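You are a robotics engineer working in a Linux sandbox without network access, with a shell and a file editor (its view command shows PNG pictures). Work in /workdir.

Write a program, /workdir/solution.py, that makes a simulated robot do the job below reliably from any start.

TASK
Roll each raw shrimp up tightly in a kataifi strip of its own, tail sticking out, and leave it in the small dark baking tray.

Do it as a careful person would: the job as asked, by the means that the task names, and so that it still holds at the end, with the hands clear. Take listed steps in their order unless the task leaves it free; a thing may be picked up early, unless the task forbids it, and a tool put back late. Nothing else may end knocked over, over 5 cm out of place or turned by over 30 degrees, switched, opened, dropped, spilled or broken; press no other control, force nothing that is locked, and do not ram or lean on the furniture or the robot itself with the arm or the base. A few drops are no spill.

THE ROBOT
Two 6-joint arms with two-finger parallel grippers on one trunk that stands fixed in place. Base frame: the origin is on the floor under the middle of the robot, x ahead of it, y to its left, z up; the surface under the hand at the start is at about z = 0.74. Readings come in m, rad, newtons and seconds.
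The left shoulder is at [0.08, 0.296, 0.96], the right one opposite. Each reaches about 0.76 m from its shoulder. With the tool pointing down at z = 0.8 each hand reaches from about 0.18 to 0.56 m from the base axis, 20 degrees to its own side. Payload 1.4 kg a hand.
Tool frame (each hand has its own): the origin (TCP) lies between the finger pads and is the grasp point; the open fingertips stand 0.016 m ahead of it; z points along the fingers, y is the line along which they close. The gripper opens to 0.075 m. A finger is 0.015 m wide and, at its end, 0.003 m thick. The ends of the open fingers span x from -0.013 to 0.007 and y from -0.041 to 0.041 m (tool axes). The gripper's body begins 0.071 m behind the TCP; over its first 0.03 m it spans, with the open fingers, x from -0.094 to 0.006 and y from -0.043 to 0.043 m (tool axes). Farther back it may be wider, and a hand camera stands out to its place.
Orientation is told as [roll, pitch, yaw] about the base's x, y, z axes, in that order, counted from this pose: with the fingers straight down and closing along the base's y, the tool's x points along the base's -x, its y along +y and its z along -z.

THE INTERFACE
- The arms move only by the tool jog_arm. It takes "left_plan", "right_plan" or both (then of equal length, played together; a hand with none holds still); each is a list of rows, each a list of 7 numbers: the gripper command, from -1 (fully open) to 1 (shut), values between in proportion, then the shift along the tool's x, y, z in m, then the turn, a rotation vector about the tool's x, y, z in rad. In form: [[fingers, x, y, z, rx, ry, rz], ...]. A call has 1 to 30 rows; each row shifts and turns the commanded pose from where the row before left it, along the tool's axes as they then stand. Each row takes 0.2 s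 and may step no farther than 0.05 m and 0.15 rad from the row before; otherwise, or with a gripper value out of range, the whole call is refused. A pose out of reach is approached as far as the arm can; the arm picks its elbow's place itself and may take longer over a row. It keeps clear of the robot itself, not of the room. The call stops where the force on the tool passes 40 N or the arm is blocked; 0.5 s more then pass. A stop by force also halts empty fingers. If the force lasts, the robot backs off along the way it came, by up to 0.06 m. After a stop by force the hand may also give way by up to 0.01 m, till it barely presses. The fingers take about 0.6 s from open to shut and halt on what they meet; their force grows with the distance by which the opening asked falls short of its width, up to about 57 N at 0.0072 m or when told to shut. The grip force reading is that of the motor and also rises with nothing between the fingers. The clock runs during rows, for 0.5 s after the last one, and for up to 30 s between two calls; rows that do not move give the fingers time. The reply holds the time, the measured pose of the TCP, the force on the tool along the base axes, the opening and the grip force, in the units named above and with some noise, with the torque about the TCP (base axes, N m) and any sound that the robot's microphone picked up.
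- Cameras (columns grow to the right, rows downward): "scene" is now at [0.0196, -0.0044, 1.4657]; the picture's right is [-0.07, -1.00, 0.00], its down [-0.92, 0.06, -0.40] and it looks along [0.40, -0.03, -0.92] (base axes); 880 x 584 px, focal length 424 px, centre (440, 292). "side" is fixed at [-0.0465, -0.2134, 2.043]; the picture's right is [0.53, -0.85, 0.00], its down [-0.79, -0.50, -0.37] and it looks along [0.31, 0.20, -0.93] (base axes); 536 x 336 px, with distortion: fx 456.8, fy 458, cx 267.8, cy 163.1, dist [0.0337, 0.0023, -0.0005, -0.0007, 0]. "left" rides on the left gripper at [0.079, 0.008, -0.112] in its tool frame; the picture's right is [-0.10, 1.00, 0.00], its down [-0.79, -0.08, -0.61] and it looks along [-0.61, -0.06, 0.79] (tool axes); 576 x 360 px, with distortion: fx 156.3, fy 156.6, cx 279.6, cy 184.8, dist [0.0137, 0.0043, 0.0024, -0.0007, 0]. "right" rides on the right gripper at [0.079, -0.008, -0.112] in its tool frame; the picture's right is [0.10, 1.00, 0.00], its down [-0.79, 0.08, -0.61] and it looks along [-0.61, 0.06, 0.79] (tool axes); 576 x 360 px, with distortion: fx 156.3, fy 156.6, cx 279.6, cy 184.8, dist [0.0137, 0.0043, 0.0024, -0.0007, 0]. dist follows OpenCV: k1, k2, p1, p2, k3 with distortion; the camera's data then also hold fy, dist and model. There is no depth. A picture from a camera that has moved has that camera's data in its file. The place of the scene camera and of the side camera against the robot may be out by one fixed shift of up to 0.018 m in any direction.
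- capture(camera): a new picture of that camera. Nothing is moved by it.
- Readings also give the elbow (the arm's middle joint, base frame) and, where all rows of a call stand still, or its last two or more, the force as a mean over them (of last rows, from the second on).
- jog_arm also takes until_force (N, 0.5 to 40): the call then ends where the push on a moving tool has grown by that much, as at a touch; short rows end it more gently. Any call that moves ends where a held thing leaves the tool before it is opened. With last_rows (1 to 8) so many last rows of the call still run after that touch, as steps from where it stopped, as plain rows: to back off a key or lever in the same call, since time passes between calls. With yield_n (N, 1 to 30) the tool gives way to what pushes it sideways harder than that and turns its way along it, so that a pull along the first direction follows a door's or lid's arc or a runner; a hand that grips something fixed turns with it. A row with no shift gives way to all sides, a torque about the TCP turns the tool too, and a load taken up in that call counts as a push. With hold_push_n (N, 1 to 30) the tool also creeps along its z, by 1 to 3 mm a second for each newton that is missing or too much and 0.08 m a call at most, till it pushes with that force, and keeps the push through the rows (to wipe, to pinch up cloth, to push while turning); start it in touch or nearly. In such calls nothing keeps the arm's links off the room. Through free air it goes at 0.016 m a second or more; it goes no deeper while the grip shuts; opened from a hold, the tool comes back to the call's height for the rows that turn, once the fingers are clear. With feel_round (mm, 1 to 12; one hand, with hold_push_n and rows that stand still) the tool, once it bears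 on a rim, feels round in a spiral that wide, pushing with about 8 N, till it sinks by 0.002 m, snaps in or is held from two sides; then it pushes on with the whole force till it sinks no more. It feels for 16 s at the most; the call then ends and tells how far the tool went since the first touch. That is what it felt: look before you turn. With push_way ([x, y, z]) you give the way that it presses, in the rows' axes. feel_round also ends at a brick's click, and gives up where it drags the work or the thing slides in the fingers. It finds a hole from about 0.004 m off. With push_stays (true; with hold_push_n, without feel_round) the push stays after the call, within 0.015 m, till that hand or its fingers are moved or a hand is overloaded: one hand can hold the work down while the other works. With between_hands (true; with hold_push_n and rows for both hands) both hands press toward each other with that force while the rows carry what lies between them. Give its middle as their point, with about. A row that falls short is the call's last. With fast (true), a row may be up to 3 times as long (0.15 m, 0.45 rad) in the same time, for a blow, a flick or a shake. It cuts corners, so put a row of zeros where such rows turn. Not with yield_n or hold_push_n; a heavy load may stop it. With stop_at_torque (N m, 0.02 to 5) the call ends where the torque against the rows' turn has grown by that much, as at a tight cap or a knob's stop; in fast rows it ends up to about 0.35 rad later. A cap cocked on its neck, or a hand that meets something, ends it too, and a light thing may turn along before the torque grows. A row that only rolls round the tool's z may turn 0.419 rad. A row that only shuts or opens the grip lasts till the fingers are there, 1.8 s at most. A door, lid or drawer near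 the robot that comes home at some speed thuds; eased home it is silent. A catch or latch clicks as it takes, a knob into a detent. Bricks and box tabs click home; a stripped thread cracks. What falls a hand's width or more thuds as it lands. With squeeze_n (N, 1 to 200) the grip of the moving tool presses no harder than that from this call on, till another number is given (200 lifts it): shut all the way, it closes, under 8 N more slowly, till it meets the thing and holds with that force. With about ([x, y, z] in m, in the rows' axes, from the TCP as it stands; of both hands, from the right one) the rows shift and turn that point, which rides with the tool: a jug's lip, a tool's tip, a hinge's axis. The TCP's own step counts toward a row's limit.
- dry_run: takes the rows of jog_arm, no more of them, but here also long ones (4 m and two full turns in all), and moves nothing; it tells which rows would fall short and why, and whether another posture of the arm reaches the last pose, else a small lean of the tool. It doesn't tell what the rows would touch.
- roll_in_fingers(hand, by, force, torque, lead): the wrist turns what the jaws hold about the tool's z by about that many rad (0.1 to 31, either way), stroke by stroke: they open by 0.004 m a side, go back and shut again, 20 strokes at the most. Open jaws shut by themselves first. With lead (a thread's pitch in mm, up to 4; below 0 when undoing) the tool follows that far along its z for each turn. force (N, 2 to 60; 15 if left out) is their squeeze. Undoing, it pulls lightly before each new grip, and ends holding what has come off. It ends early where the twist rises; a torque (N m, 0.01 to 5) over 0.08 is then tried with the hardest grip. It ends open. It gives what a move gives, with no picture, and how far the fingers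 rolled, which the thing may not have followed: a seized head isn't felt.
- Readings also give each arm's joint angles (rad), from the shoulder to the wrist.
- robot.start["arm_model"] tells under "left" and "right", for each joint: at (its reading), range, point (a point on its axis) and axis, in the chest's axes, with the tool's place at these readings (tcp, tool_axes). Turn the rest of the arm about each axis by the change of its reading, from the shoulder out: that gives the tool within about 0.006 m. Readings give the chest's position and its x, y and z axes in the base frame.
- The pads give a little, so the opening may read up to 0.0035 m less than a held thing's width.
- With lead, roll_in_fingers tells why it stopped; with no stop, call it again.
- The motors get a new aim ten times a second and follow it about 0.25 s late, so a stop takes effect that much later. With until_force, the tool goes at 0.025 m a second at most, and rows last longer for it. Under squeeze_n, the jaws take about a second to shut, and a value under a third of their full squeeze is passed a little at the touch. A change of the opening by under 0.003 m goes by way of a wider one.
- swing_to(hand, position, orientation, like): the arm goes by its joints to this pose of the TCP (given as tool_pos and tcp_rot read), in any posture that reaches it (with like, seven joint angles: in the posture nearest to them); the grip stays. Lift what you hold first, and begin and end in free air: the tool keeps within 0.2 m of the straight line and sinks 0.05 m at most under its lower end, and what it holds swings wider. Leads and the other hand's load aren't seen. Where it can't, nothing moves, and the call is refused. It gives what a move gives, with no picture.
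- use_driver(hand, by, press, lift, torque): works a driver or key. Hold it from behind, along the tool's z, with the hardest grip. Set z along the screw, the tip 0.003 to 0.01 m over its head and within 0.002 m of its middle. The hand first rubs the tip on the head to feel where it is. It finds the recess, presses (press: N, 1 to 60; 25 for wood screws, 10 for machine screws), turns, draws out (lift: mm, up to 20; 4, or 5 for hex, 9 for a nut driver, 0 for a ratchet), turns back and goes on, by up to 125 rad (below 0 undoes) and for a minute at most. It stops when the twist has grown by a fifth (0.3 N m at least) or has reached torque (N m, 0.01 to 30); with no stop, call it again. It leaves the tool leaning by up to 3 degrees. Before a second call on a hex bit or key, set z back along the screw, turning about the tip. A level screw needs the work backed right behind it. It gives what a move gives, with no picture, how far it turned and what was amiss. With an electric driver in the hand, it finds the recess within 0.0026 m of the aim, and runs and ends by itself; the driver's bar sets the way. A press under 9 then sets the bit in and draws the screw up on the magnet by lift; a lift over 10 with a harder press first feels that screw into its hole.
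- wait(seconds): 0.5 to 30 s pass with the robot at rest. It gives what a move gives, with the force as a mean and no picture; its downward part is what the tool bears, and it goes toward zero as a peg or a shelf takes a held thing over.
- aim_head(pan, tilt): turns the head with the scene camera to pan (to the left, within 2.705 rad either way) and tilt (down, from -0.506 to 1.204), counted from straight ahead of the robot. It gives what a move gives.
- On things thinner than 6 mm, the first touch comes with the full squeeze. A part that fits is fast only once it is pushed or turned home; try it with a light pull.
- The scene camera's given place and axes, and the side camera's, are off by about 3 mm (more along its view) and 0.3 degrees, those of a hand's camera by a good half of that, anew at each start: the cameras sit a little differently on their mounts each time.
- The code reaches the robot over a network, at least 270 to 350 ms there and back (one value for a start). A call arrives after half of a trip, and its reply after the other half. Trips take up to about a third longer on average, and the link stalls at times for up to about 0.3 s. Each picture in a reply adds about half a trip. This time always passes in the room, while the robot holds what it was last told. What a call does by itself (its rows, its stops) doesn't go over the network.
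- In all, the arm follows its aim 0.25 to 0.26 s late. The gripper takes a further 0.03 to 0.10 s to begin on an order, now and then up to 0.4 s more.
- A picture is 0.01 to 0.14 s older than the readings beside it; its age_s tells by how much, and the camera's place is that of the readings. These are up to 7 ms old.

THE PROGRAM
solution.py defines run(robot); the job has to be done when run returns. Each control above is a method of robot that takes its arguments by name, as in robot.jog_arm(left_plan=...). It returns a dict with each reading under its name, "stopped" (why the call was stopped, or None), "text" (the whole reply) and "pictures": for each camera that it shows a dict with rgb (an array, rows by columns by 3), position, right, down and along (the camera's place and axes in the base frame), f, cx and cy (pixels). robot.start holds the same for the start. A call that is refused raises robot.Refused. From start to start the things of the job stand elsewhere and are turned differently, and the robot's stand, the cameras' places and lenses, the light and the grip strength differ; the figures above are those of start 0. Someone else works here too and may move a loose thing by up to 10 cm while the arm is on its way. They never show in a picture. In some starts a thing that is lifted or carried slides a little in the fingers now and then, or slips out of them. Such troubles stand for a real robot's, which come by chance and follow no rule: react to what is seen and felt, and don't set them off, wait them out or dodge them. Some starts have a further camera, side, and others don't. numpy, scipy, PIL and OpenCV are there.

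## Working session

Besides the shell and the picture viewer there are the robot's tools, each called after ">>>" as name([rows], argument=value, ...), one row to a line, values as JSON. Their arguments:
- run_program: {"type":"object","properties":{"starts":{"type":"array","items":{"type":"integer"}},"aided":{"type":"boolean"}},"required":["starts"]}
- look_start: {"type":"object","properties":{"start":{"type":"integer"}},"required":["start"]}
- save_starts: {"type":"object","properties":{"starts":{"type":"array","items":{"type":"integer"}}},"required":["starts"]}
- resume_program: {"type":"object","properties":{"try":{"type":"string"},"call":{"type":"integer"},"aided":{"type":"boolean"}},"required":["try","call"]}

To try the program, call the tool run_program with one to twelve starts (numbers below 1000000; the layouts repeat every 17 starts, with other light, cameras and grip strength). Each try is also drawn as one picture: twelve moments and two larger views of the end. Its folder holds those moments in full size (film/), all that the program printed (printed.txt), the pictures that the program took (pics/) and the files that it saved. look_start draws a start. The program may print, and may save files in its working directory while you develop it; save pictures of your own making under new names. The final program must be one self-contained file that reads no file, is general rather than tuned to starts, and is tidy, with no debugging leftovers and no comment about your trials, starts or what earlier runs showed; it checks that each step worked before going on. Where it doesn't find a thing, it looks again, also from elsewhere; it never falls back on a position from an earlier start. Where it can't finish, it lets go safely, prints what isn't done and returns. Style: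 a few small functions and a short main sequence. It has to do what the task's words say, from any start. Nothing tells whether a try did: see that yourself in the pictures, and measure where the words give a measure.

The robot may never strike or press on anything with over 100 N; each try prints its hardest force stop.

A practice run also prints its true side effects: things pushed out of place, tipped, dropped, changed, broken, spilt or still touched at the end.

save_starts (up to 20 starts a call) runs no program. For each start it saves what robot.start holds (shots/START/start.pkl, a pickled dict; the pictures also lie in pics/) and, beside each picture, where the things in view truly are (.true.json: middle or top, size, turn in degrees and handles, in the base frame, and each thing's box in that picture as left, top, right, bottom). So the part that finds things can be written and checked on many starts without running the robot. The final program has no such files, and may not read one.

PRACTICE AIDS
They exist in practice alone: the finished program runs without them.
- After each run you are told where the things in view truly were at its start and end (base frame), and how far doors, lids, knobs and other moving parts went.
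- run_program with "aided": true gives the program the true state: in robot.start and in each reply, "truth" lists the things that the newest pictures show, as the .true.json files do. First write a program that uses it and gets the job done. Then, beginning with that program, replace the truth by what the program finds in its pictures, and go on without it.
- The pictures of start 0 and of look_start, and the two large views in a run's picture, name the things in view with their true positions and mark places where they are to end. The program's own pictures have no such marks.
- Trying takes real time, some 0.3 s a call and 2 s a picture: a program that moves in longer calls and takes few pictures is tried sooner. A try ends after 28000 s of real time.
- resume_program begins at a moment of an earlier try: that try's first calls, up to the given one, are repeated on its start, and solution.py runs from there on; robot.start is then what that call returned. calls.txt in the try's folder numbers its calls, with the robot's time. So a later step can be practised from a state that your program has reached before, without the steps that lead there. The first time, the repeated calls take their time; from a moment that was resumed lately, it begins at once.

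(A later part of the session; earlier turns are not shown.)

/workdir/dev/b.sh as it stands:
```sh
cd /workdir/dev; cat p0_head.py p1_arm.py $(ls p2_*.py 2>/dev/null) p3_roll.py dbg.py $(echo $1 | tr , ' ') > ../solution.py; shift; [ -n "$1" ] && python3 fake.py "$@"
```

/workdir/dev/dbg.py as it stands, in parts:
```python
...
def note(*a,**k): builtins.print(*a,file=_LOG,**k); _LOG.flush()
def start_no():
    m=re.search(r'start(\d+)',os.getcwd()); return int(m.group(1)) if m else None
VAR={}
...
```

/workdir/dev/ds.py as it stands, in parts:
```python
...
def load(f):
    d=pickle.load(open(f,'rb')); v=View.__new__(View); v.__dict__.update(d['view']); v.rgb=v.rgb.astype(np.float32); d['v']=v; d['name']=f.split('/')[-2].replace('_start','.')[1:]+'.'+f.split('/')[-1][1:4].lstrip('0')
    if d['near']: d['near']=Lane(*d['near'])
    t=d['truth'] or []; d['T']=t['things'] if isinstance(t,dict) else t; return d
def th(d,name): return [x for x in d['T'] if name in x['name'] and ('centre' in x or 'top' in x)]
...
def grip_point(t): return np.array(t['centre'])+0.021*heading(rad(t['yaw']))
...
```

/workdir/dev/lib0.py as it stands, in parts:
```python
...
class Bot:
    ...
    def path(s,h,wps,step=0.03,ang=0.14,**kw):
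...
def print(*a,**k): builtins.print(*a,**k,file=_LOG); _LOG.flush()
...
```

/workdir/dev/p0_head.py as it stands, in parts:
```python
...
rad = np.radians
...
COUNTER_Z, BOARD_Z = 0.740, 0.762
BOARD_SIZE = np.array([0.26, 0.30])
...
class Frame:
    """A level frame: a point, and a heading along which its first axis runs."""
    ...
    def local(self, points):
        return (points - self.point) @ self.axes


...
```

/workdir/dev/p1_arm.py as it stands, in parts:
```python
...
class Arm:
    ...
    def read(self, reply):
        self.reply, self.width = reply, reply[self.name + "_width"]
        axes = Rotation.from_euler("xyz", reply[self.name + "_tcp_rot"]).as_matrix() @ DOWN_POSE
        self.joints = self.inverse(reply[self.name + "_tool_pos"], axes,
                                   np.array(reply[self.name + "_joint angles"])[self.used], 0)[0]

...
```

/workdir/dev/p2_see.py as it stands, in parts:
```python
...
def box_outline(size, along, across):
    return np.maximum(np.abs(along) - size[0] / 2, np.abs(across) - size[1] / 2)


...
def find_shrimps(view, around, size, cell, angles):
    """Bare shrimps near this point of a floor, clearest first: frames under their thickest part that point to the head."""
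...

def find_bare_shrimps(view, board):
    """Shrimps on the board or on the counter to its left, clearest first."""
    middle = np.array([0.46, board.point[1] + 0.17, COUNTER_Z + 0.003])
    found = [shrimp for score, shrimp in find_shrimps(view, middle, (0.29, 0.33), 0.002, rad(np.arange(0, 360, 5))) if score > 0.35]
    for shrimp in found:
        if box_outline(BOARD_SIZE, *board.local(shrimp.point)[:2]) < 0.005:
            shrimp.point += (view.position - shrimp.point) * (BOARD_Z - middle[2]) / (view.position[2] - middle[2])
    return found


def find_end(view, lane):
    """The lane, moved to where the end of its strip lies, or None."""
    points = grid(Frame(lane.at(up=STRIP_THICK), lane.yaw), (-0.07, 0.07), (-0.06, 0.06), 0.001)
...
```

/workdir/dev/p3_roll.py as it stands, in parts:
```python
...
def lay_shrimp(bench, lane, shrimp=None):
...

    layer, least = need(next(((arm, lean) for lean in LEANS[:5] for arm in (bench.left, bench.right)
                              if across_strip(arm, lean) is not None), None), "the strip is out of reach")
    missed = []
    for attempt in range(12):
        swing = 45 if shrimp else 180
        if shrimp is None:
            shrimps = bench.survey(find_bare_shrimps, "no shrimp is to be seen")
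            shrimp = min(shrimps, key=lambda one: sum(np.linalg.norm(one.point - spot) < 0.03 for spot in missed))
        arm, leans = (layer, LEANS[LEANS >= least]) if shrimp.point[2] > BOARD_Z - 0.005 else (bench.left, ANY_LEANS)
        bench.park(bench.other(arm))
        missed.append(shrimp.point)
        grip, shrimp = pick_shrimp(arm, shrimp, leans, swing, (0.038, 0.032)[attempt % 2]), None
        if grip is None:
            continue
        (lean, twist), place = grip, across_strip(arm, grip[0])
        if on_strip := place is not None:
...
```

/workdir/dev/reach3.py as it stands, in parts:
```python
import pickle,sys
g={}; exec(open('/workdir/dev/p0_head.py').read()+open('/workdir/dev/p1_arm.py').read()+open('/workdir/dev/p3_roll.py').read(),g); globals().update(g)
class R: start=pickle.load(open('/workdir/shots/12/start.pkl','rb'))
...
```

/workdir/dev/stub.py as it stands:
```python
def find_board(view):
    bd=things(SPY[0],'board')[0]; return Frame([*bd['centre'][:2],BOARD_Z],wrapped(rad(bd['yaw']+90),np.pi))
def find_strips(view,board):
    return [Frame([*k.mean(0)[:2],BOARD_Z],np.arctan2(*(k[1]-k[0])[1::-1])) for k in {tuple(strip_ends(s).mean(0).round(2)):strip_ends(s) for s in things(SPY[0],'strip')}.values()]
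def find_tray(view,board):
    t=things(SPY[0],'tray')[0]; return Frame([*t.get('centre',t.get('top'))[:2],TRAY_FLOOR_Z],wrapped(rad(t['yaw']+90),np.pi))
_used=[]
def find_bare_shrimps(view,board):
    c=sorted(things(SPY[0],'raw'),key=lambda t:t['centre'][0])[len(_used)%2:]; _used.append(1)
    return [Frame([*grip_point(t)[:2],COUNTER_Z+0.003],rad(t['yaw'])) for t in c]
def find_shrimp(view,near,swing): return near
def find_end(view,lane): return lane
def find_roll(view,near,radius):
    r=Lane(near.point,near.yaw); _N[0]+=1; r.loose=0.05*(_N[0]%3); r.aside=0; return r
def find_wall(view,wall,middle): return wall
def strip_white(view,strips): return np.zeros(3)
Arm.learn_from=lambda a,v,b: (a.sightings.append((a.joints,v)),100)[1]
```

```bash
cd /workdir; cat > dev/t_sc2.py <<'E'
import sys,time; sys.path.insert(0,'/workdir/dev')
from ds import *
for f in sys.argv[1:]:
    d=load(f); v=d['v']; b=find_board(v)
    if b is None: print(d['name'],'no board'); continue
    middle = np.array([0.46, b.point[1] + 0.17, COUNTER_Z + 0.003])
    out=d['name']
    for sc,s in find_shrimps(v, middle, (0.29, 0.33), 0.002, rad(np.arange(0, 360, 5)))[:5]:
        t=min(th(d,'raw'),key=lambda t:np.linalg.norm(grip_point(t)-s.point)); e=np.linalg.norm((s.point-grip_point(t))[:2])
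        out+=' %s%.2f'%('T' if e<0.04 else 'x',sc)+('' if e<0.04 else '(%.2f,%.2f)'%(s.point[0],s.point[1]-b.point[1]))
    print(out)
E
python3 dev/t_sc2.py $(for d in runs/032_*; do ls $d/d*_scene.pkl | sed -n '3p;$p'; done)
```

```text
32.0.3 T0.79 T0.74 x0.43(0.52,0.18) x0.43(0.20,-0.02) x0.43(0.64,0.23)
32.0.39 T0.76 x0.43(0.52,0.18) x0.42(0.64,0.23) x0.41(0.53,0.23) x0.40(0.75,0.19)
32.1.1 T0.80 T0.76 x0.54(0.17,0.21) x0.52(0.17,0.01) x0.48(0.45,0.46)
32.10.3 T0.81 T0.73 x0.41(0.53,0.22) x0.39(0.52,0.18) x0.39(0.64,0.21)
32.10.61 T0.66 x0.43(0.20,0.03) x0.43(0.59,0.22) x0.41(0.54,0.17) x0.41(0.74,0.08)
32.11.3 T0.80 T0.72 x0.45(0.66,0.22) x0.45(0.17,0.25) x0.44(0.17,0.33)
32.11.79 x0.53(0.57,0.50) x0.46(0.48,0.50) x0.45(0.66,0.22) x0.43(0.62,0.17) x0.39(0.24,0.03)
32.12.3 T0.82 T0.73 x0.51(0.18,0.48) x0.46(0.25,-0.03) x0.46(0.29,-0.10)
32.12.91 x0.52(0.17,0.46) x0.46(0.25,-0.03) x0.44(0.62,0.19) x0.44(0.26,-0.10) x0.43(0.17,-0.06)
32.13.3 T0.79 T0.73 x0.44(0.17,0.42) x0.43(0.55,0.15) x0.42(0.56,0.20)
32.13.18 T0.75 T0.72 x0.43(0.56,0.20) x0.43(0.17,0.42) x0.43(0.55,0.15)
32.16.3 T0.77 T0.65 x0.43(0.52,0.12) x0.43(0.64,0.27) x0.40(0.75,0.23)
32.16.102 x0.63(0.62,0.50) x0.59(0.55,0.50) x0.45(0.52,0.12) x0.43(0.64,0.27) x0.40(0.75,0.23)
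32.2.2 T0.75 T0.69 x0.52(0.32,0.03) x0.51(0.31,0.12) x0.49(0.17,0.05)
32.3.3 T0.73 T0.64 x0.55(0.17,0.49) x0.43(0.60,0.22) x0.39(0.59,0.07)
32.3.68 x0.53(0.17,0.49) x0.50(0.22,-0.02) x0.42(0.60,0.22) x0.38(0.74,0.16) x0.38(0.66,0.23)
32.4.3 T0.78 T0.76 x0.45(0.60,0.23) x0.44(0.25,0.02) x0.40(0.74,0.27)
32.4.54 x0.45(0.60,0.23) x0.40(0.25,0.02) x0.39(0.74,0.27) x0.39(0.74,0.17) x0.38(0.71,0.23)
32.5.3 T0.69 T0.65 x0.45(0.63,-0.13) x0.42(0.63,0.28) x0.41(0.62,0.13)
32.5.64 x0.46(0.64,-0.13) x0.42(0.62,0.13) x0.42(0.63,0.28) x0.40(0.62,0.05) x0.39(0.62,-0.08)
32.8.3 T0.75 T0.73 x0.44(0.23,0.03) x0.44(0.58,0.24) x0.43(0.69,0.23)
32.8.33 T0.75 T0.72 x0.46(0.23,0.03) x0.44(0.58,0.24) x0.43(0.69,0.23)
```

```bash
cd /workdir; python3 - <<'E'
import json,glob
for n in range(17):
    T={}
    for f in glob.glob(f'/workdir/shots/{n}/pics/*.true.json'):
        for t in json.load(open(f))['things']: T[(t['name'],tuple(round(x,2) for x in t.get('centre',t.get('top'))))]=t
    b=[t for k,t in T.items() if 'board' in k[0]][0]
    print(n,[(round(t['centre'][0],2),round(t['centre'][1]-b['centre'][1],2)) for k,t in T.items() if 'raw' in k[0]],end='; ')
print([k for k in T])
E
python3 - <<'E'
p='/workdir/dev/p2_see.py'; s=open(p).read()
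a=s.index("def find_bare_shrimps"); b=s.index("def find_end")
s=s[:a]+'''def find_bare_shrimps(view, board):
    """Shrimps on the board or on the counter to its left, each with how clearly it shows."""
    middle, size = np.array([0.46, board.point[1] + 0.16, COUNTER_Z + 0.003]), np.array([0.29, 0.34])
    found = [(score, shrimp) for score, shrimp in find_shrimps(view, middle, size, 0.002, rad(np.arange(0, 360, 5)))
             if score > 0.5 and np.all(np.abs(shrimp.point - middle)[:2] < size - 0.03)]
    for _, shrimp in found:
        if box_outline(BOARD_SIZE, *board.local(shrimp.point)[:2]) < 0.005:
            shrimp.point += (view.position - shrimp.point) * (BOARD_Z - middle[2]) / (view.position[2] - middle[2])
    return found


'''+s[b:]
s=s.replace("\n\n\n\n\ndef strip_white","\n\n\ndef strip_white")
open(p,'w').write(s)
p='/workdir/dev/p3_roll.py'; s=open(p).read()
s=s.replace("shrimp = min(shrimps, key=lambda one: sum(np.linalg.norm(one.point - spot) < 0.03 for spot in missed))",
"shrimp = max(shrimps, key=lambda one: one[0] - 0.06 * sum(np.linalg.norm(one[1].point - spot) < 0.03 for spot in missed))[1]")
open(p,'w').write(s)
p='/workdir/dev/stub.py'; s=open(p).read()
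s=s.replace("return [Frame([*grip_point(t)[:2],COUNTER_Z+0.003],rad(t['yaw'])) for t in c]","return [(0.7,Frame([*grip_point(t)[:2],COUNTER_Z+0.003],rad(t['yaw']))) for t in c]")
open(p,'w').write(s)
E
cat > dev/v2.py <<'E'
_i=(start_no() or 0)%17; VAR.update(rolls=(0,),gap=[0.001,-0.002][_i%2],lift=[0.001,0.002][_i//2%2],press=[0,0.001][_i//2%2],done=0.012,cycles=24); note(VAR)
E
sh dev/b.sh stub.py,v2.py 3 && sh dev/b.sh v2.py
```

```text
0 [(0.3, 0.3), (0.47, 0.3)]; 1 [(0.32, 0.19), (0.54, 0.3)]; 2 [(0.66, 0.28), (0.42, 0.3)]; 3 [(0.26, 0.28), (0.38, 0.28)]; 4 [(0.51, 0.23), (0.39, 0.28)]; 5 [(0.41, 0.27), (0.53, 0.3)]; 6 [(0.43, 0.29), (0.47, 0.26)]; 7 [(0.5, 0.33), (0.37, 0.26)]; 8 [(0.34, 0.29), (0.46, 0.25)]; 9 [(0.27, 0.28), (0.54, 0.3)]; 10 [(0.26, 0.23), (0.57, 0.29)]; 11 [(0.29, 0.23), (0.42, 0.33)]; 12 [(0.52, 0.28), (0.39, 0.27)]; 13 [(0.34, 0.26), (0.43, 0.27)]; 14 [(0.35, 0.27), (0.47, 0.31)]; 15 [(0.41, 0.27), (0.61, 0.25)]; 16 [(0.24, 0.26), (0.44, 0.36)]; [('small dark baking tray', (0.34, -0.28, 0.74)), ('buttered kataifi strip', (0.3, 0.06, 0.76)), ('buttered kataifi strip', (0.29, -0.07, 0.76)), ('straightened raw shrimp', (0.24, 0.25, 0.76)), ('straightened raw shrimp', (0.44, 0.35, 0.75)), ('pastry board', (0.33, -0.01, 0.75)), ('blue shrimp dish', (0.24, 0.28, 0.75)), ('small dark baking tray', (0.34, -0.28, 0.75)), ('recipe leaflet', (0.6, 0.06, 0.87))]
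== 3 time 158 way -1 t51|p L [-41  0 -5] w250|held R -5 5 over-214|c R [-5 0 20 10]  
```

>>> run_program(starts=[0,1,2,3,4,5,6,7,8,10,11,12], aided=true)

```text
start 0: the program ran to its end; ended at 623 s after 298 calls; force stops 0; side effects: none; picture: runs/034_start0/film.png
truly, at the start (base frame, m): small dark baking tray top [0.34, -0.235, 0.744], turned -90.0 degrees; buttered kataifi strip middle [0.333, 0.093, 0.763], its own corners [[0.219, 0.114, 0.761], [0.218, 0.074, 0.761], [0.449, 0.074, 0.763], [0.449, 0.109, 0.763]], 100% lying open; buttered kataifi strip middle [0.331, -0.037, 0.763], its own corners [[0.216, -0.017, 0.761], [0.217, -0.054, 0.761], [0.445, -0.058, 0.763], [0.448, -0.019, 0.763]], 100% lying open; straightened raw shrimp middle [0.297, 0.328, 0.755], turned -34.0 degrees; straightened raw shrimp middle [0.473, 0.328, 0.75], turned -76.0 degrees; pastry board middle [0.363, 0.027, 0.751], turned -91.0 degrees; blue shrimp dish middle [0.289, 0.304, 0.746], turned -83.0 degrees; small dark baking tray middle [0.34, -0.235, 0.747], turned -90.0 degrees; recipe leaflet middle [0.612, 0.05, 0.873], turned -89.0 degrees
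truly, at the end (base frame, m): small dark baking tray top [0.337, -0.311, 0.744], turned -79.0 degrees; buttered kataifi strip middle [0.333, 0.093, 0.763], its own corners [[0.219, 0.114, 0.761], [0.218, 0.074, 0.761], [0.449, 0.074, 0.763], [0.449, 0.109, 0.763]], 100% lying open; buttered kataifi strip middle [0.309, -0.384, 0.76], its own corners [[0.33, -0.359, 0.752], [0.294, -0.357, 0.75], [0.284, -0.37, 0.758], [0.318, -0.382, 0.753]], 26% lying open; straightened raw shrimp middle [0.322, -0.387, 0.765], turned -179.0 degrees; straightened raw shrimp middle [0.473, 0.328, 0.75], turned -76.0 degrees; small dark baking tray middle [0.337, -0.311, 0.747], turned -79.0 degrees; blue shrimp dish middle [0.289, 0.304, 0.746], turned -83.0 degrees; sealed dough carton middle [0.6, -0.328, 0.765], turned -94.0 degrees; pastry board middle [0.363, 0.027, 0.751], turned -91.0 degrees
Not done: the roll is not to be seen in the tray

start 1: the program ran to its end; ended at 772 s after 355 calls; force stops 0; side effects: none; picture: runs/034_start1/film.png
truly, at the start (base frame, m): small dark baking tray top [0.49, -0.285, 0.744], turned -90.0 degrees; buttered kataifi strip middle [0.483, 0.05, 0.763], its own corners [[0.368, 0.068, 0.761], [0.368, 0.028, 0.761], [0.599, 0.034, 0.763], [0.598, 0.07, 0.763]], 100% lying open; buttered kataifi strip middle [0.484, -0.08, 0.763], its own corners [[0.368, -0.062, 0.761], [0.371, -0.099, 0.761], [0.598, -0.097, 0.763], [0.6, -0.058, 0.763]], 100% lying open; straightened raw shrimp middle [0.324, 0.179, 0.75], turned -88.0 degrees; straightened raw shrimp middle [0.537, 0.289, 0.755], turned -134.0 degrees; pastry board middle [0.515, -0.015, 0.751], turned -89.0 degrees; small dark baking tray middle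 [0.49, -0.285, 0.747], turned -90.0 degrees; blue shrimp dish middle [0.536, 0.257, 0.746], turned -112.0 degrees
truly, at the end (base frame, m): small dark baking tray top [0.484, -0.24, 0.744], turned -91.0 degrees; buttered kataifi strip middle [0.484, 0.061, 0.763], its own corners [[0.369, 0.082, 0.761], [0.368, 0.042, 0.761], [0.599, 0.042, 0.763], [0.599, 0.077, 0.763]], 100% lying open; buttered kataifi strip middle [0.427, -0.183, 0.762], its own corners [[0.444, -0.16, 0.749], [0.413, -0.18, 0.749], [0.403, -0.183, 0.766], [0.425, -0.158, 0.77]], 28% lying open; straightened raw shrimp middle [0.408, -0.201, 0.76], turned 65.0 degrees; straightened raw shrimp middle [0.472, -0.024, 0.773], turned 157.0 degrees; small dark baking tray middle [0.484, -0.24, 0.747], turned -91.0 degrees; blue shrimp dish middle [0.536, 0.257, 0.746], turned -112.0 degrees
Not done: the strip does not wind up

start 2: the program ran to its end; ended at 610 s after 277 calls; force stops 0; side effects: none; picture: runs/034_start2/film.png
truly, at the start (base frame, m): small dark baking tray top [0.49, -0.385, 0.744], turned -90.0 degrees; buttered kataifi strip middle [0.463, -0.051, 0.763], its own corners [[0.349, -0.026, 0.761], [0.347, -0.066, 0.761], [0.577, -0.074, 0.763], [0.579, -0.038, 0.763]], 100% lying open; buttered kataifi strip middle [0.457, -0.181, 0.763], its own corners [[0.342, -0.156, 0.761], [0.342, -0.194, 0.761], [0.569, -0.205, 0.763], [0.573, -0.166, 0.763]], 100% lying open; straightened raw shrimp middle [0.664, 0.167, 0.75], turned -136.0 degrees; straightened raw shrimp middle [0.418, 0.185, 0.755], turned 17.0 degrees; blue shrimp dish middle [0.434, 0.151, 0.746], turned -98.0 degrees; pastry board middle [0.491, -0.117, 0.751], turned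 -93.0 degrees; small dark baking tray middle [0.49, -0.385, 0.747], turned -90.0 degrees
truly, at the end (base frame, m): small dark baking tray top [0.489, -0.353, 0.744], turned -93.0 degrees; buttered kataifi strip middle [0.463, -0.051, 0.763], its own corners [[0.349, -0.026, 0.761], [0.347, -0.066, 0.761], [0.577, -0.074, 0.763], [0.579, -0.038, 0.763]], 100% lying open; buttered kataifi strip middle [0.445, -0.288, 0.758], its own corners [[0.47, -0.301, 0.757], [0.436, -0.3, 0.763], [0.407, -0.295, 0.745], [0.442, -0.311, 0.745]], 31% lying open; straightened raw shrimp middle [0.471, -0.282, 0.758], turned -180.0 degrees; straightened raw shrimp middle [0.418, 0.185, 0.755], turned 17.0 degrees; blue shrimp dish middle [0.434, 0.151, 0.746], turned -98.0 degrees; small dark baking tray middle [0.489, -0.353, 0.747], turned -93.0 degrees; pastry board middle [0.491, -0.117, 0.751], turned -93.0 degrees
Not done: the strip does not wind up

start 3: the program ran to its end; ended at 607 s after 285 calls; force stops 0; side effects: kw tray was pushed out of place; picture: runs/034_start3/film.png
truly, at the start (base frame, m): small dark baking tray top [0.39, -0.235, 0.744], turned -90.0 degrees; buttered kataifi strip middle [0.331, 0.101, 0.763], its own corners [[0.218, 0.131, 0.761], [0.214, 0.091, 0.761], [0.445, 0.074, 0.763], [0.448, 0.109, 0.763]], 100% lying open; buttered kataifi strip middle [0.319, -0.028, 0.763], its own corners [[0.206, 0.001, 0.761], [0.204, -0.036, 0.761], [0.431, -0.057, 0.763], [0.437, -0.018, 0.763]], 100% lying open; straightened raw shrimp middle [0.261, 0.316, 0.755], turned 139.0 degrees; straightened raw shrimp middle [0.376, 0.314, 0.755], turned 96.0 degrees; pastry board middle [0.356, 0.033, 0.751], turned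 -95.0 degrees; blue shrimp dish middle [0.304, 0.334, 0.746], turned -88.0 degrees; small dark baking tray middle [0.39, -0.235, 0.747], turned -90.0 degrees; recipe leaflet middle [0.666, 0.046, 0.873], turned -91.0 degrees
truly, at the end (base frame, m): small dark baking tray top [0.391, -0.322, 0.744], turned -70.0 degrees; buttered kataifi strip middle [0.331, 0.101, 0.763], its own corners [[0.218, 0.131, 0.761], [0.214, 0.091, 0.761], [0.445, 0.074, 0.763], [0.448, 0.109, 0.763]], 100% lying open; buttered kataifi strip middle [0.348, -0.408, 0.76], its own corners [[0.367, -0.388, 0.745], [0.331, -0.394, 0.746], [0.314, -0.42, 0.766], [0.349, -0.418, 0.757]], 22% lying open; straightened raw shrimp middle [0.261, 0.316, 0.755], turned 139.0 degrees; straightened raw shrimp middle [0.357, -0.407, 0.763], turned 179.0 degrees; blue shrimp dish middle [0.303, 0.334, 0.746], turned -88.0 degrees; small dark baking tray middle [0.391, -0.322, 0.747], turned -70.0 degrees; pastry board middle [0.356, 0.033, 0.751], turned -95.0 degrees; sealed dough carton middle [0.65, -0.328, 0.765], turned -94.0 degrees
Not done: the roll is not to be seen in the tray

start 4: the program ran to its end; ended at 604 s after 282 calls; force stops 0; side effects: none; picture: runs/034_start4/film.png
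truly, at the start (base frame, m): small dark baking tray top [0.39, -0.285, 0.744], turned -90.0 degrees; buttered kataifi strip middle [0.345, 0.072, 0.763], its own corners [[0.231, 0.097, 0.761], [0.229, 0.057, 0.761], [0.459, 0.049, 0.763], [0.461, 0.085, 0.763]], 100% lying open; buttered kataifi strip middle [0.338, -0.058, 0.763], its own corners [[0.224, -0.033, 0.761], [0.224, -0.071, 0.761], [0.451, -0.082, 0.763], [0.455, -0.043, 0.763]], 100% lying open; straightened raw shrimp middle [0.513, 0.231, 0.75], turned 90.0 degrees; straightened raw shrimp middle [0.391, 0.283, 0.755], turned -66.0 degrees; pastry board middle [0.372, 0.005, 0.751], turned -93.0 degrees; blue shrimp dish middle [0.383, 0.312, 0.746], turned -96.0 degrees; small dark baking tray middle [0.39, -0.285, 0.747], turned -90.0 degrees; recipe leaflet middle [0.655, 0.033, 0.873], turned -91.0 degrees
truly, at the end (base frame, m): small dark baking tray top [0.384, -0.345, 0.744], turned -77.0 degrees; buttered kataifi strip middle [0.345, 0.072, 0.763], its own corners [[0.231, 0.097, 0.761], [0.229, 0.057, 0.761], [0.459, 0.049, 0.763], [0.461, 0.085, 0.763]], 100% lying open; buttered kataifi strip middle [0.336, -0.418, 0.763], its own corners [[0.355, -0.433, 0.762], [0.319, -0.438, 0.768], [0.31, -0.407, 0.768], [0.342, -0.425, 0.769]], 21% lying open; straightened raw shrimp middle [0.347, -0.419, 0.757], turned -176.0 degrees; straightened raw shrimp middle [0.419, 0.319, 0.755], turned -71.0 degrees; blue shrimp dish middle [0.383, 0.312, 0.746], turned -96.0 degrees; small dark baking tray middle [0.384, -0.345, 0.747], turned -77.0 degrees; pastry board middle [0.373, 0.005, 0.751], turned -93.0 degrees; sealed dough carton middle [0.65, -0.378, 0.765], turned -94.0 degrees
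Not done: the strip does not wind up

start 5: the program ran to its end; ended at 597 s after 285 calls; force stops 0; side effects: none; picture: runs/034_start5/film.png
truly, at the start (base frame, m): small dark baking tray top [0.44, -0.335, 0.744], turned -90.0 degrees; buttered kataifi strip middle [0.381, 0.023, 0.763], its own corners [[0.271, 0.061, 0.761], [0.264, 0.022, 0.761], [0.492, -0.013, 0.763], [0.498, 0.023, 0.763]], 100% lying open; buttered kataifi strip middle [0.36, -0.105, 0.763], its own corners [[0.249, -0.067, 0.761], [0.245, -0.104, 0.761], [0.469, -0.142, 0.763], [0.477, -0.104, 0.763]], 100% lying open; straightened raw shrimp middle [0.41, 0.221, 0.755], turned -42.0 degrees; straightened raw shrimp middle [0.53, 0.255, 0.75], turned 73.0 degrees; blue shrimp dish middle [0.367, 0.244, 0.746], turned -90.0 degrees; pastry board middle [0.401, -0.046, 0.751], turned -100.0 degrees; small dark baking tray middle [0.44, -0.335, 0.747], turned -90.0 degrees; recipe leaflet middle [0.713, 0.026, 0.873], turned -89.0 degrees
truly, at the end (base frame, m): small dark baking tray top [0.438, -0.425, 0.744], turned -81.0 degrees; buttered kataifi strip middle [0.381, 0.023, 0.763], its own corners [[0.271, 0.061, 0.761], [0.264, 0.022, 0.761], [0.492, -0.013, 0.763], [0.498, 0.023, 0.763]], 100% lying open; buttered kataifi strip middle [0.42, -0.492, 0.759], its own corners [[0.453, -0.457, 0.748], [0.417, -0.458, 0.754], [0.398, -0.502, 0.751], [0.427, -0.484, 0.756]], 32% lying open; straightened raw shrimp middle [0.41, 0.221, 0.755], turned -42.0 degrees; straightened raw shrimp middle [0.396, -0.497, 0.761], turned 2.0 degrees; blue shrimp dish middle [0.367, 0.244, 0.746], turned -90.0 degrees; small dark baking tray middle [0.438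, -0.425, 0.747], turned -81.0 degrees; pastry board middle [0.401, -0.046, 0.751], turned -100.0 degrees
Not done: the strip does not wind up

start 6: the program ran to its end; ended at 446 s after 272 calls; force stops 0; side effects: none; picture: runs/034_start6/film.png
truly, at the start (base frame, m): small dark baking tray top [0.44, -0.335, 0.744], turned -90.0 degrees; buttered kataifi strip middle [0.383, -0.012, 0.763], its own corners [[0.268, 0.004, 0.761], [0.269, -0.036, 0.761], [0.499, -0.025, 0.763], [0.498, 0.011, 0.763]], 100% lying open; buttered kataifi strip middle [0.388, -0.141, 0.763], its own corners [[0.271, -0.127, 0.761], [0.275, -0.164, 0.761], [0.502, -0.156, 0.763], [0.503, -0.117, 0.763]], 100% lying open; straightened raw shrimp middle [0.428, 0.214, 0.755], turned 86.0 degrees; straightened raw shrimp middle [0.466, 0.187, 0.755], turned -100.0 degrees; pastry board middle [0.417, -0.076, 0.751], turned -88.0 degrees; blue shrimp dish middle [0.402, 0.21, 0.746], turned -97.0 degrees; small dark baking tray middle [0.44, -0.335, 0.747], turned -90.0 degrees; recipe leaflet middle [0.697, 0.074, 0.873], turned -87.0 degrees
truly, at the end (base frame, m): small dark baking tray top [0.44, -0.335, 0.744], turned -90.0 degrees; buttered kataifi strip middle [0.384, -0.012, 0.763], its own corners [[0.268, 0.004, 0.761], [0.269, -0.036, 0.761], [0.5, -0.025, 0.763], [0.498, 0.011, 0.763]], 100% lying open; buttered kataifi strip middle [0.397, -0.143, 0.764], its own corners [[0.301, -0.129, 0.763], [0.303, -0.166, 0.763], [0.503, -0.156, 0.763], [0.503, -0.117, 0.763]], 97% lying open; straightened raw shrimp middle [0.428, 0.214, 0.755], turned 86.0 degrees; straightened raw shrimp middle [0.335, -0.079, 0.772], turned 2.0 degrees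; blue shrimp dish middle [0.403, 0.21, 0.746], turned -97.0 degrees; small dark baking tray middle [0.44, -0.335, 0.747], turned -90.0 degrees; pastry board middle [0.417, -0.076, 0.751], turned -88.0 degrees
Not done: the shrimp will not lie across its strip

start 7: the program ran to its end; ended at 312 s after 157 calls; force stops 0; side effects: none; picture: runs/034_start7/film.png
truly, at the start (base frame, m): small dark baking tray top [0.49, -0.385, 0.744], turned -90.0 degrees; buttered kataifi strip middle [0.439, -0.016, 0.763], its own corners [[0.325, 0.013, 0.761], [0.322, -0.027, 0.761], [0.552, -0.042, 0.763], [0.555, -0.006, 0.763]], 100% lying open; buttered kataifi strip middle [0.428, -0.145, 0.763], its own corners [[0.314, -0.117, 0.761], [0.314, -0.154, 0.761], [0.54, -0.172, 0.763], [0.545, -0.134, 0.763]], 100% lying open; straightened raw shrimp middle [0.498, 0.246, 0.756], turned -158.0 degrees; straightened raw shrimp middle [0.368, 0.177, 0.75], turned 135.0 degrees; pastry board middle [0.464, -0.083, 0.751], turned -95.0 degrees; blue shrimp dish middle [0.529, 0.192, 0.746], turned -85.0 degrees; small dark baking tray middle [0.49, -0.385, 0.747], turned -90.0 degrees
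truly, at the end (base frame, m): small dark baking tray top [0.49, -0.378, 0.744], turned -92.0 degrees; buttered kataifi strip middle [0.439, -0.016, 0.763], its own corners [[0.325, 0.013, 0.761], [0.322, -0.027, 0.761], [0.552, -0.042, 0.763], [0.555, -0.006, 0.763]], 100% lying open; buttered kataifi strip middle [0.442, -0.347, 0.751], its own corners [[0.45, -0.328, 0.751], [0.416, -0.314, 0.749], [0.427, -0.442, 0.748], [0.466, -0.443, 0.748]], 74% lying open; straightened raw shrimp middle [0.498, 0.246, 0.756], turned -158.0 degrees; straightened raw shrimp middle [0.463, -0.305, 0.761], turned 178.0 degrees; small dark baking tray middle [0.49, -0.378, 0.747], turned -92.0 degrees; blue shrimp dish middle [0.529, 0.192, 0.746], turned -85.0 degrees; pastry board middle [0.464, -0.083, 0.751], turned -95.0 degrees
Not done: the roll is not to be seen in the tray

start 8: the program ran to its end; ended at 280 s after 149 calls; force stops 0; side effects: none; picture: runs/034_start8/film.png
truly, at the start (base frame, m): small dark baking tray top [0.39, -0.335, 0.744], turned -90.0 degrees; buttered kataifi strip middle [0.368, -0.009, 0.763], its own corners [[0.252, 0.006, 0.761], [0.253, -0.034, 0.761], [0.484, -0.023, 0.763], [0.483, 0.013, 0.763]], 100% lying open; buttered kataifi strip middle [0.372, -0.139, 0.763], its own corners [[0.256, -0.125, 0.761], [0.259, -0.162, 0.761], [0.487, -0.154, 0.763], [0.487, -0.115, 0.763]], 100% lying open; straightened raw shrimp middle [0.335, 0.216, 0.755], turned 37.0 degrees; straightened raw shrimp middle [0.461, 0.174, 0.75], turned -122.0 degrees; blue shrimp dish middle [0.314, 0.199, 0.746], turned -84.0 degrees; pastry board middle [0.401, -0.073, 0.751], turned -88.0 degrees; small dark baking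 tray middle [0.39, -0.335, 0.747], turned -90.0 degrees; recipe leaflet middle [0.656, -0.032, 0.873], turned -88.0 degrees
truly, at the end (base frame, m): small dark baking tray top [0.39, -0.335, 0.744], turned -90.0 degrees; buttered kataifi strip middle [0.368, -0.009, 0.763], its own corners [[0.252, 0.006, 0.761], [0.253, -0.034, 0.761], [0.484, -0.023, 0.763], [0.483, 0.013, 0.763]], 100% lying open; buttered kataifi strip middle [0.37, -0.347, 0.751], its own corners [[0.395, -0.246, 0.755], [0.358, -0.247, 0.755], [0.359, -0.383, 0.75], [0.377, -0.384, 0.754]], 82% lying open; straightened raw shrimp middle [0.335, 0.216, 0.755], turned 37.0 degrees; straightened raw shrimp middle [0.342, -0.4, 0.757], turned -4.0 degrees; blue shrimp dish middle [0.314, 0.199, 0.746], turned -84.0 degrees; small dark baking tray middle [0.39, -0.335, 0.747], turned -90.0 degrees; sealed dough carton middle [0.65, -0.428, 0.765], turned -94.0 degrees; pastry board middle [0.401, -0.073, 0.751], turned -88.0 degrees

start 10: the program ran to its end; ended at 331 s after 183 calls; force stops 0; side effects: none; picture: runs/034_start10/film.png
truly, at the start (base frame, m): small dark baking tray top [0.39, -0.335, 0.744], turned -90.0 degrees; buttered kataifi strip middle [0.318, 0.009, 0.763], its own corners [[0.201, 0.02, 0.761], [0.204, -0.02, 0.761], [0.434, -0.001, 0.763], [0.432, 0.035, 0.763]], 100% lying open; buttered kataifi strip middle [0.326, -0.121, 0.763], its own corners [[0.21, -0.11, 0.761], [0.214, -0.147, 0.761], [0.441, -0.132, 0.763], [0.441, -0.093, 0.763]], 100% lying open; straightened raw shrimp middle [0.255, 0.18, 0.75], turned -62.0 degrees; straightened raw shrimp middle [0.569, 0.24, 0.75], turned -107.0 degrees; blue shrimp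 dish middle [0.39, 0.22, 0.746], turned -90.0 degrees; pastry board middle [0.353, -0.054, 0.751], turned -86.0 degrees; small dark baking tray middle [0.39, -0.335, 0.747], turned -90.0 degrees; recipe leaflet middle [0.617, -0.04, 0.873], turned -91.0 degrees
truly, at the end (base frame, m): small dark baking tray top [0.389, -0.339, 0.744], turned -89.0 degrees; buttered kataifi strip middle [0.318, 0.009, 0.763], its own corners [[0.201, 0.02, 0.761], [0.204, -0.02, 0.761], [0.434, -0.001, 0.763], [0.432, 0.035, 0.763]], 100% lying open; buttered kataifi strip middle [0.337, -0.357, 0.752], its own corners [[0.367, -0.259, 0.753], [0.33, -0.258, 0.756], [0.315, -0.387, 0.772], [0.354, -0.389, 0.775]], 82% lying open; straightened raw shrimp middle [0.352, -0.405, 0.755], turned 176.0 degrees; straightened raw shrimp middle [0.569, 0.24, 0.75], turned -107.0 degrees; small dark baking tray middle [0.389, -0.339, 0.747], turned -89.0 degrees; blue shrimp dish middle [0.39, 0.22, 0.746], turned -90.0 degrees; sealed dough carton middle [0.65, -0.428, 0.765], turned -94.0 degrees; pastry board middle [0.353, -0.054, 0.751], turned -86.0 degrees

start 11: the program ran to its end; ended at 601 s after 278 calls; force stops 0; side effects: none; picture: runs/034_start11/film.png
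truly, at the start (base frame, m): small dark baking tray top [0.44, -0.335, 0.744], turned -90.0 degrees; buttered kataifi strip middle [0.388, -0.001, 0.763], its own corners [[0.272, -0.003, 0.761], [0.279, -0.042, 0.761], [0.505, 0.002, 0.763], [0.499, 0.038, 0.763]], 100% lying open; buttered kataifi strip middle [0.411, -0.129, 0.763], its own corners [[0.294, -0.131, 0.761], [0.303, -0.167, 0.761], [0.526, -0.127, 0.763], [0.522, -0.089, 0.763]], 100% lying open; straightened raw shrimp middle [0.29, 0.175, 0.75], turned -66.0 degrees; straightened raw shrimp middle [0.424, 0.272, 0.755], turned 19.0 degrees; pastry board middle [0.43, -0.06, 0.751], turned -80.0 degrees; blue shrimp dish middle [0.443, 0.225, 0.746], turned -90.0 degrees; small dark baking tray middle [0.44, -0.335, 0.747], turned -90.0 degrees; recipe leaflet middle [0.71, -0.05, 0.873], turned -91.0 degrees
truly, at the end (base frame, m): small dark baking tray top [0.441, -0.335, 0.744], turned -90.0 degrees; buttered kataifi strip middle [0.388, -0.001, 0.763], its own corners [[0.272, -0.003, 0.761], [0.279, -0.042, 0.761], [0.505, 0.002, 0.763], [0.499, 0.038, 0.763]], 100% lying open; buttered kataifi strip middle [0.415, -0.273, 0.761], its own corners [[0.444, -0.268, 0.779], [0.407, -0.266, 0.768], [0.402, -0.276, 0.745], [0.441, -0.274, 0.745]], 22% lying open; straightened raw shrimp middle [0.404, -0.278, 0.76], turned 1.0 degrees; straightened raw shrimp middle [0.424, 0.272, 0.755], turned 19.0 degrees; small dark baking tray middle [0.441, -0.335, 0.747], turned -90.0 degrees; blue shrimp dish middle [0.443, 0.225, 0.746], turned -90.0 degrees; pastry board middle [0.43, -0.06, 0.751], turned -80.0 degrees; sealed dough carton middle [0.7, -0.428, 0.765], turned -94.0 degrees
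Not done: the strip does not wind up

start 12: the program ran to its end; ended at 612 s after 280 calls; force stops 0; side effects: none; picture: runs/034_start12/film.png
truly, at the start (base frame, m): small dark baking tray top [0.44, -0.185, 0.744], turned -90.0 degrees; buttered kataifi strip middle [0.413, 0.173, 0.763], its own corners [[0.298, 0.193, 0.761], [0.297, 0.153, 0.761], [0.528, 0.155, 0.763], [0.529, 0.191, 0.763]], 100% lying open; buttered kataifi strip middle [0.412, 0.043, 0.763], its own corners [[0.296, 0.063, 0.761], [0.298, 0.026, 0.761], [0.525, 0.023, 0.763], [0.528, 0.062, 0.763]], 100% lying open; straightened raw shrimp middle [0.524, 0.391, 0.75], turned -124.0 degrees; straightened raw shrimp middle [0.39, 0.378, 0.755], turned -96.0 degrees; blue shrimp dish middle [0.356, 0.381, 0.746], turned -92.0 degrees; pastry board middle [0.443, 0.108, 0.751], turned -91.0 degrees; small dark baking tray middle [0.44, -0.185, 0.747], turned -90.0 degrees; recipe leaflet middle [0.704, 0.091, 0.873], turned -90.0 degrees
truly, at the end (base frame, m): small dark baking tray top [0.44, -0.178, 0.744], turned -91.0 degrees; buttered kataifi strip middle [0.413, 0.173, 0.763], its own corners [[0.298, 0.193, 0.761], [0.297, 0.153, 0.761], [0.528, 0.155, 0.763], [0.529, 0.191, 0.763]], 100% lying open; buttered kataifi strip middle [0.409, -0.156, 0.752], its own corners [[0.427, -0.127, 0.756], [0.395, -0.127, 0.766], [0.401, -0.24, 0.747], [0.439, -0.241, 0.75]], 65% lying open; straightened raw shrimp middle [0.377, -0.109, 0.757], turned -5.0 degrees; straightened raw shrimp middle [0.39, 0.378, 0.755], turned -96.0 degrees; blue shrimp dish middle [0.356, 0.381, 0.746], turned -92.0 degrees; small dark baking tray middle [0.44, -0.178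, 0.747], turned -91.0 degrees; pastry board middle [0.443, 0.108, 0.751], turned -91.0 degrees
Not done: the strip does not wind up
```

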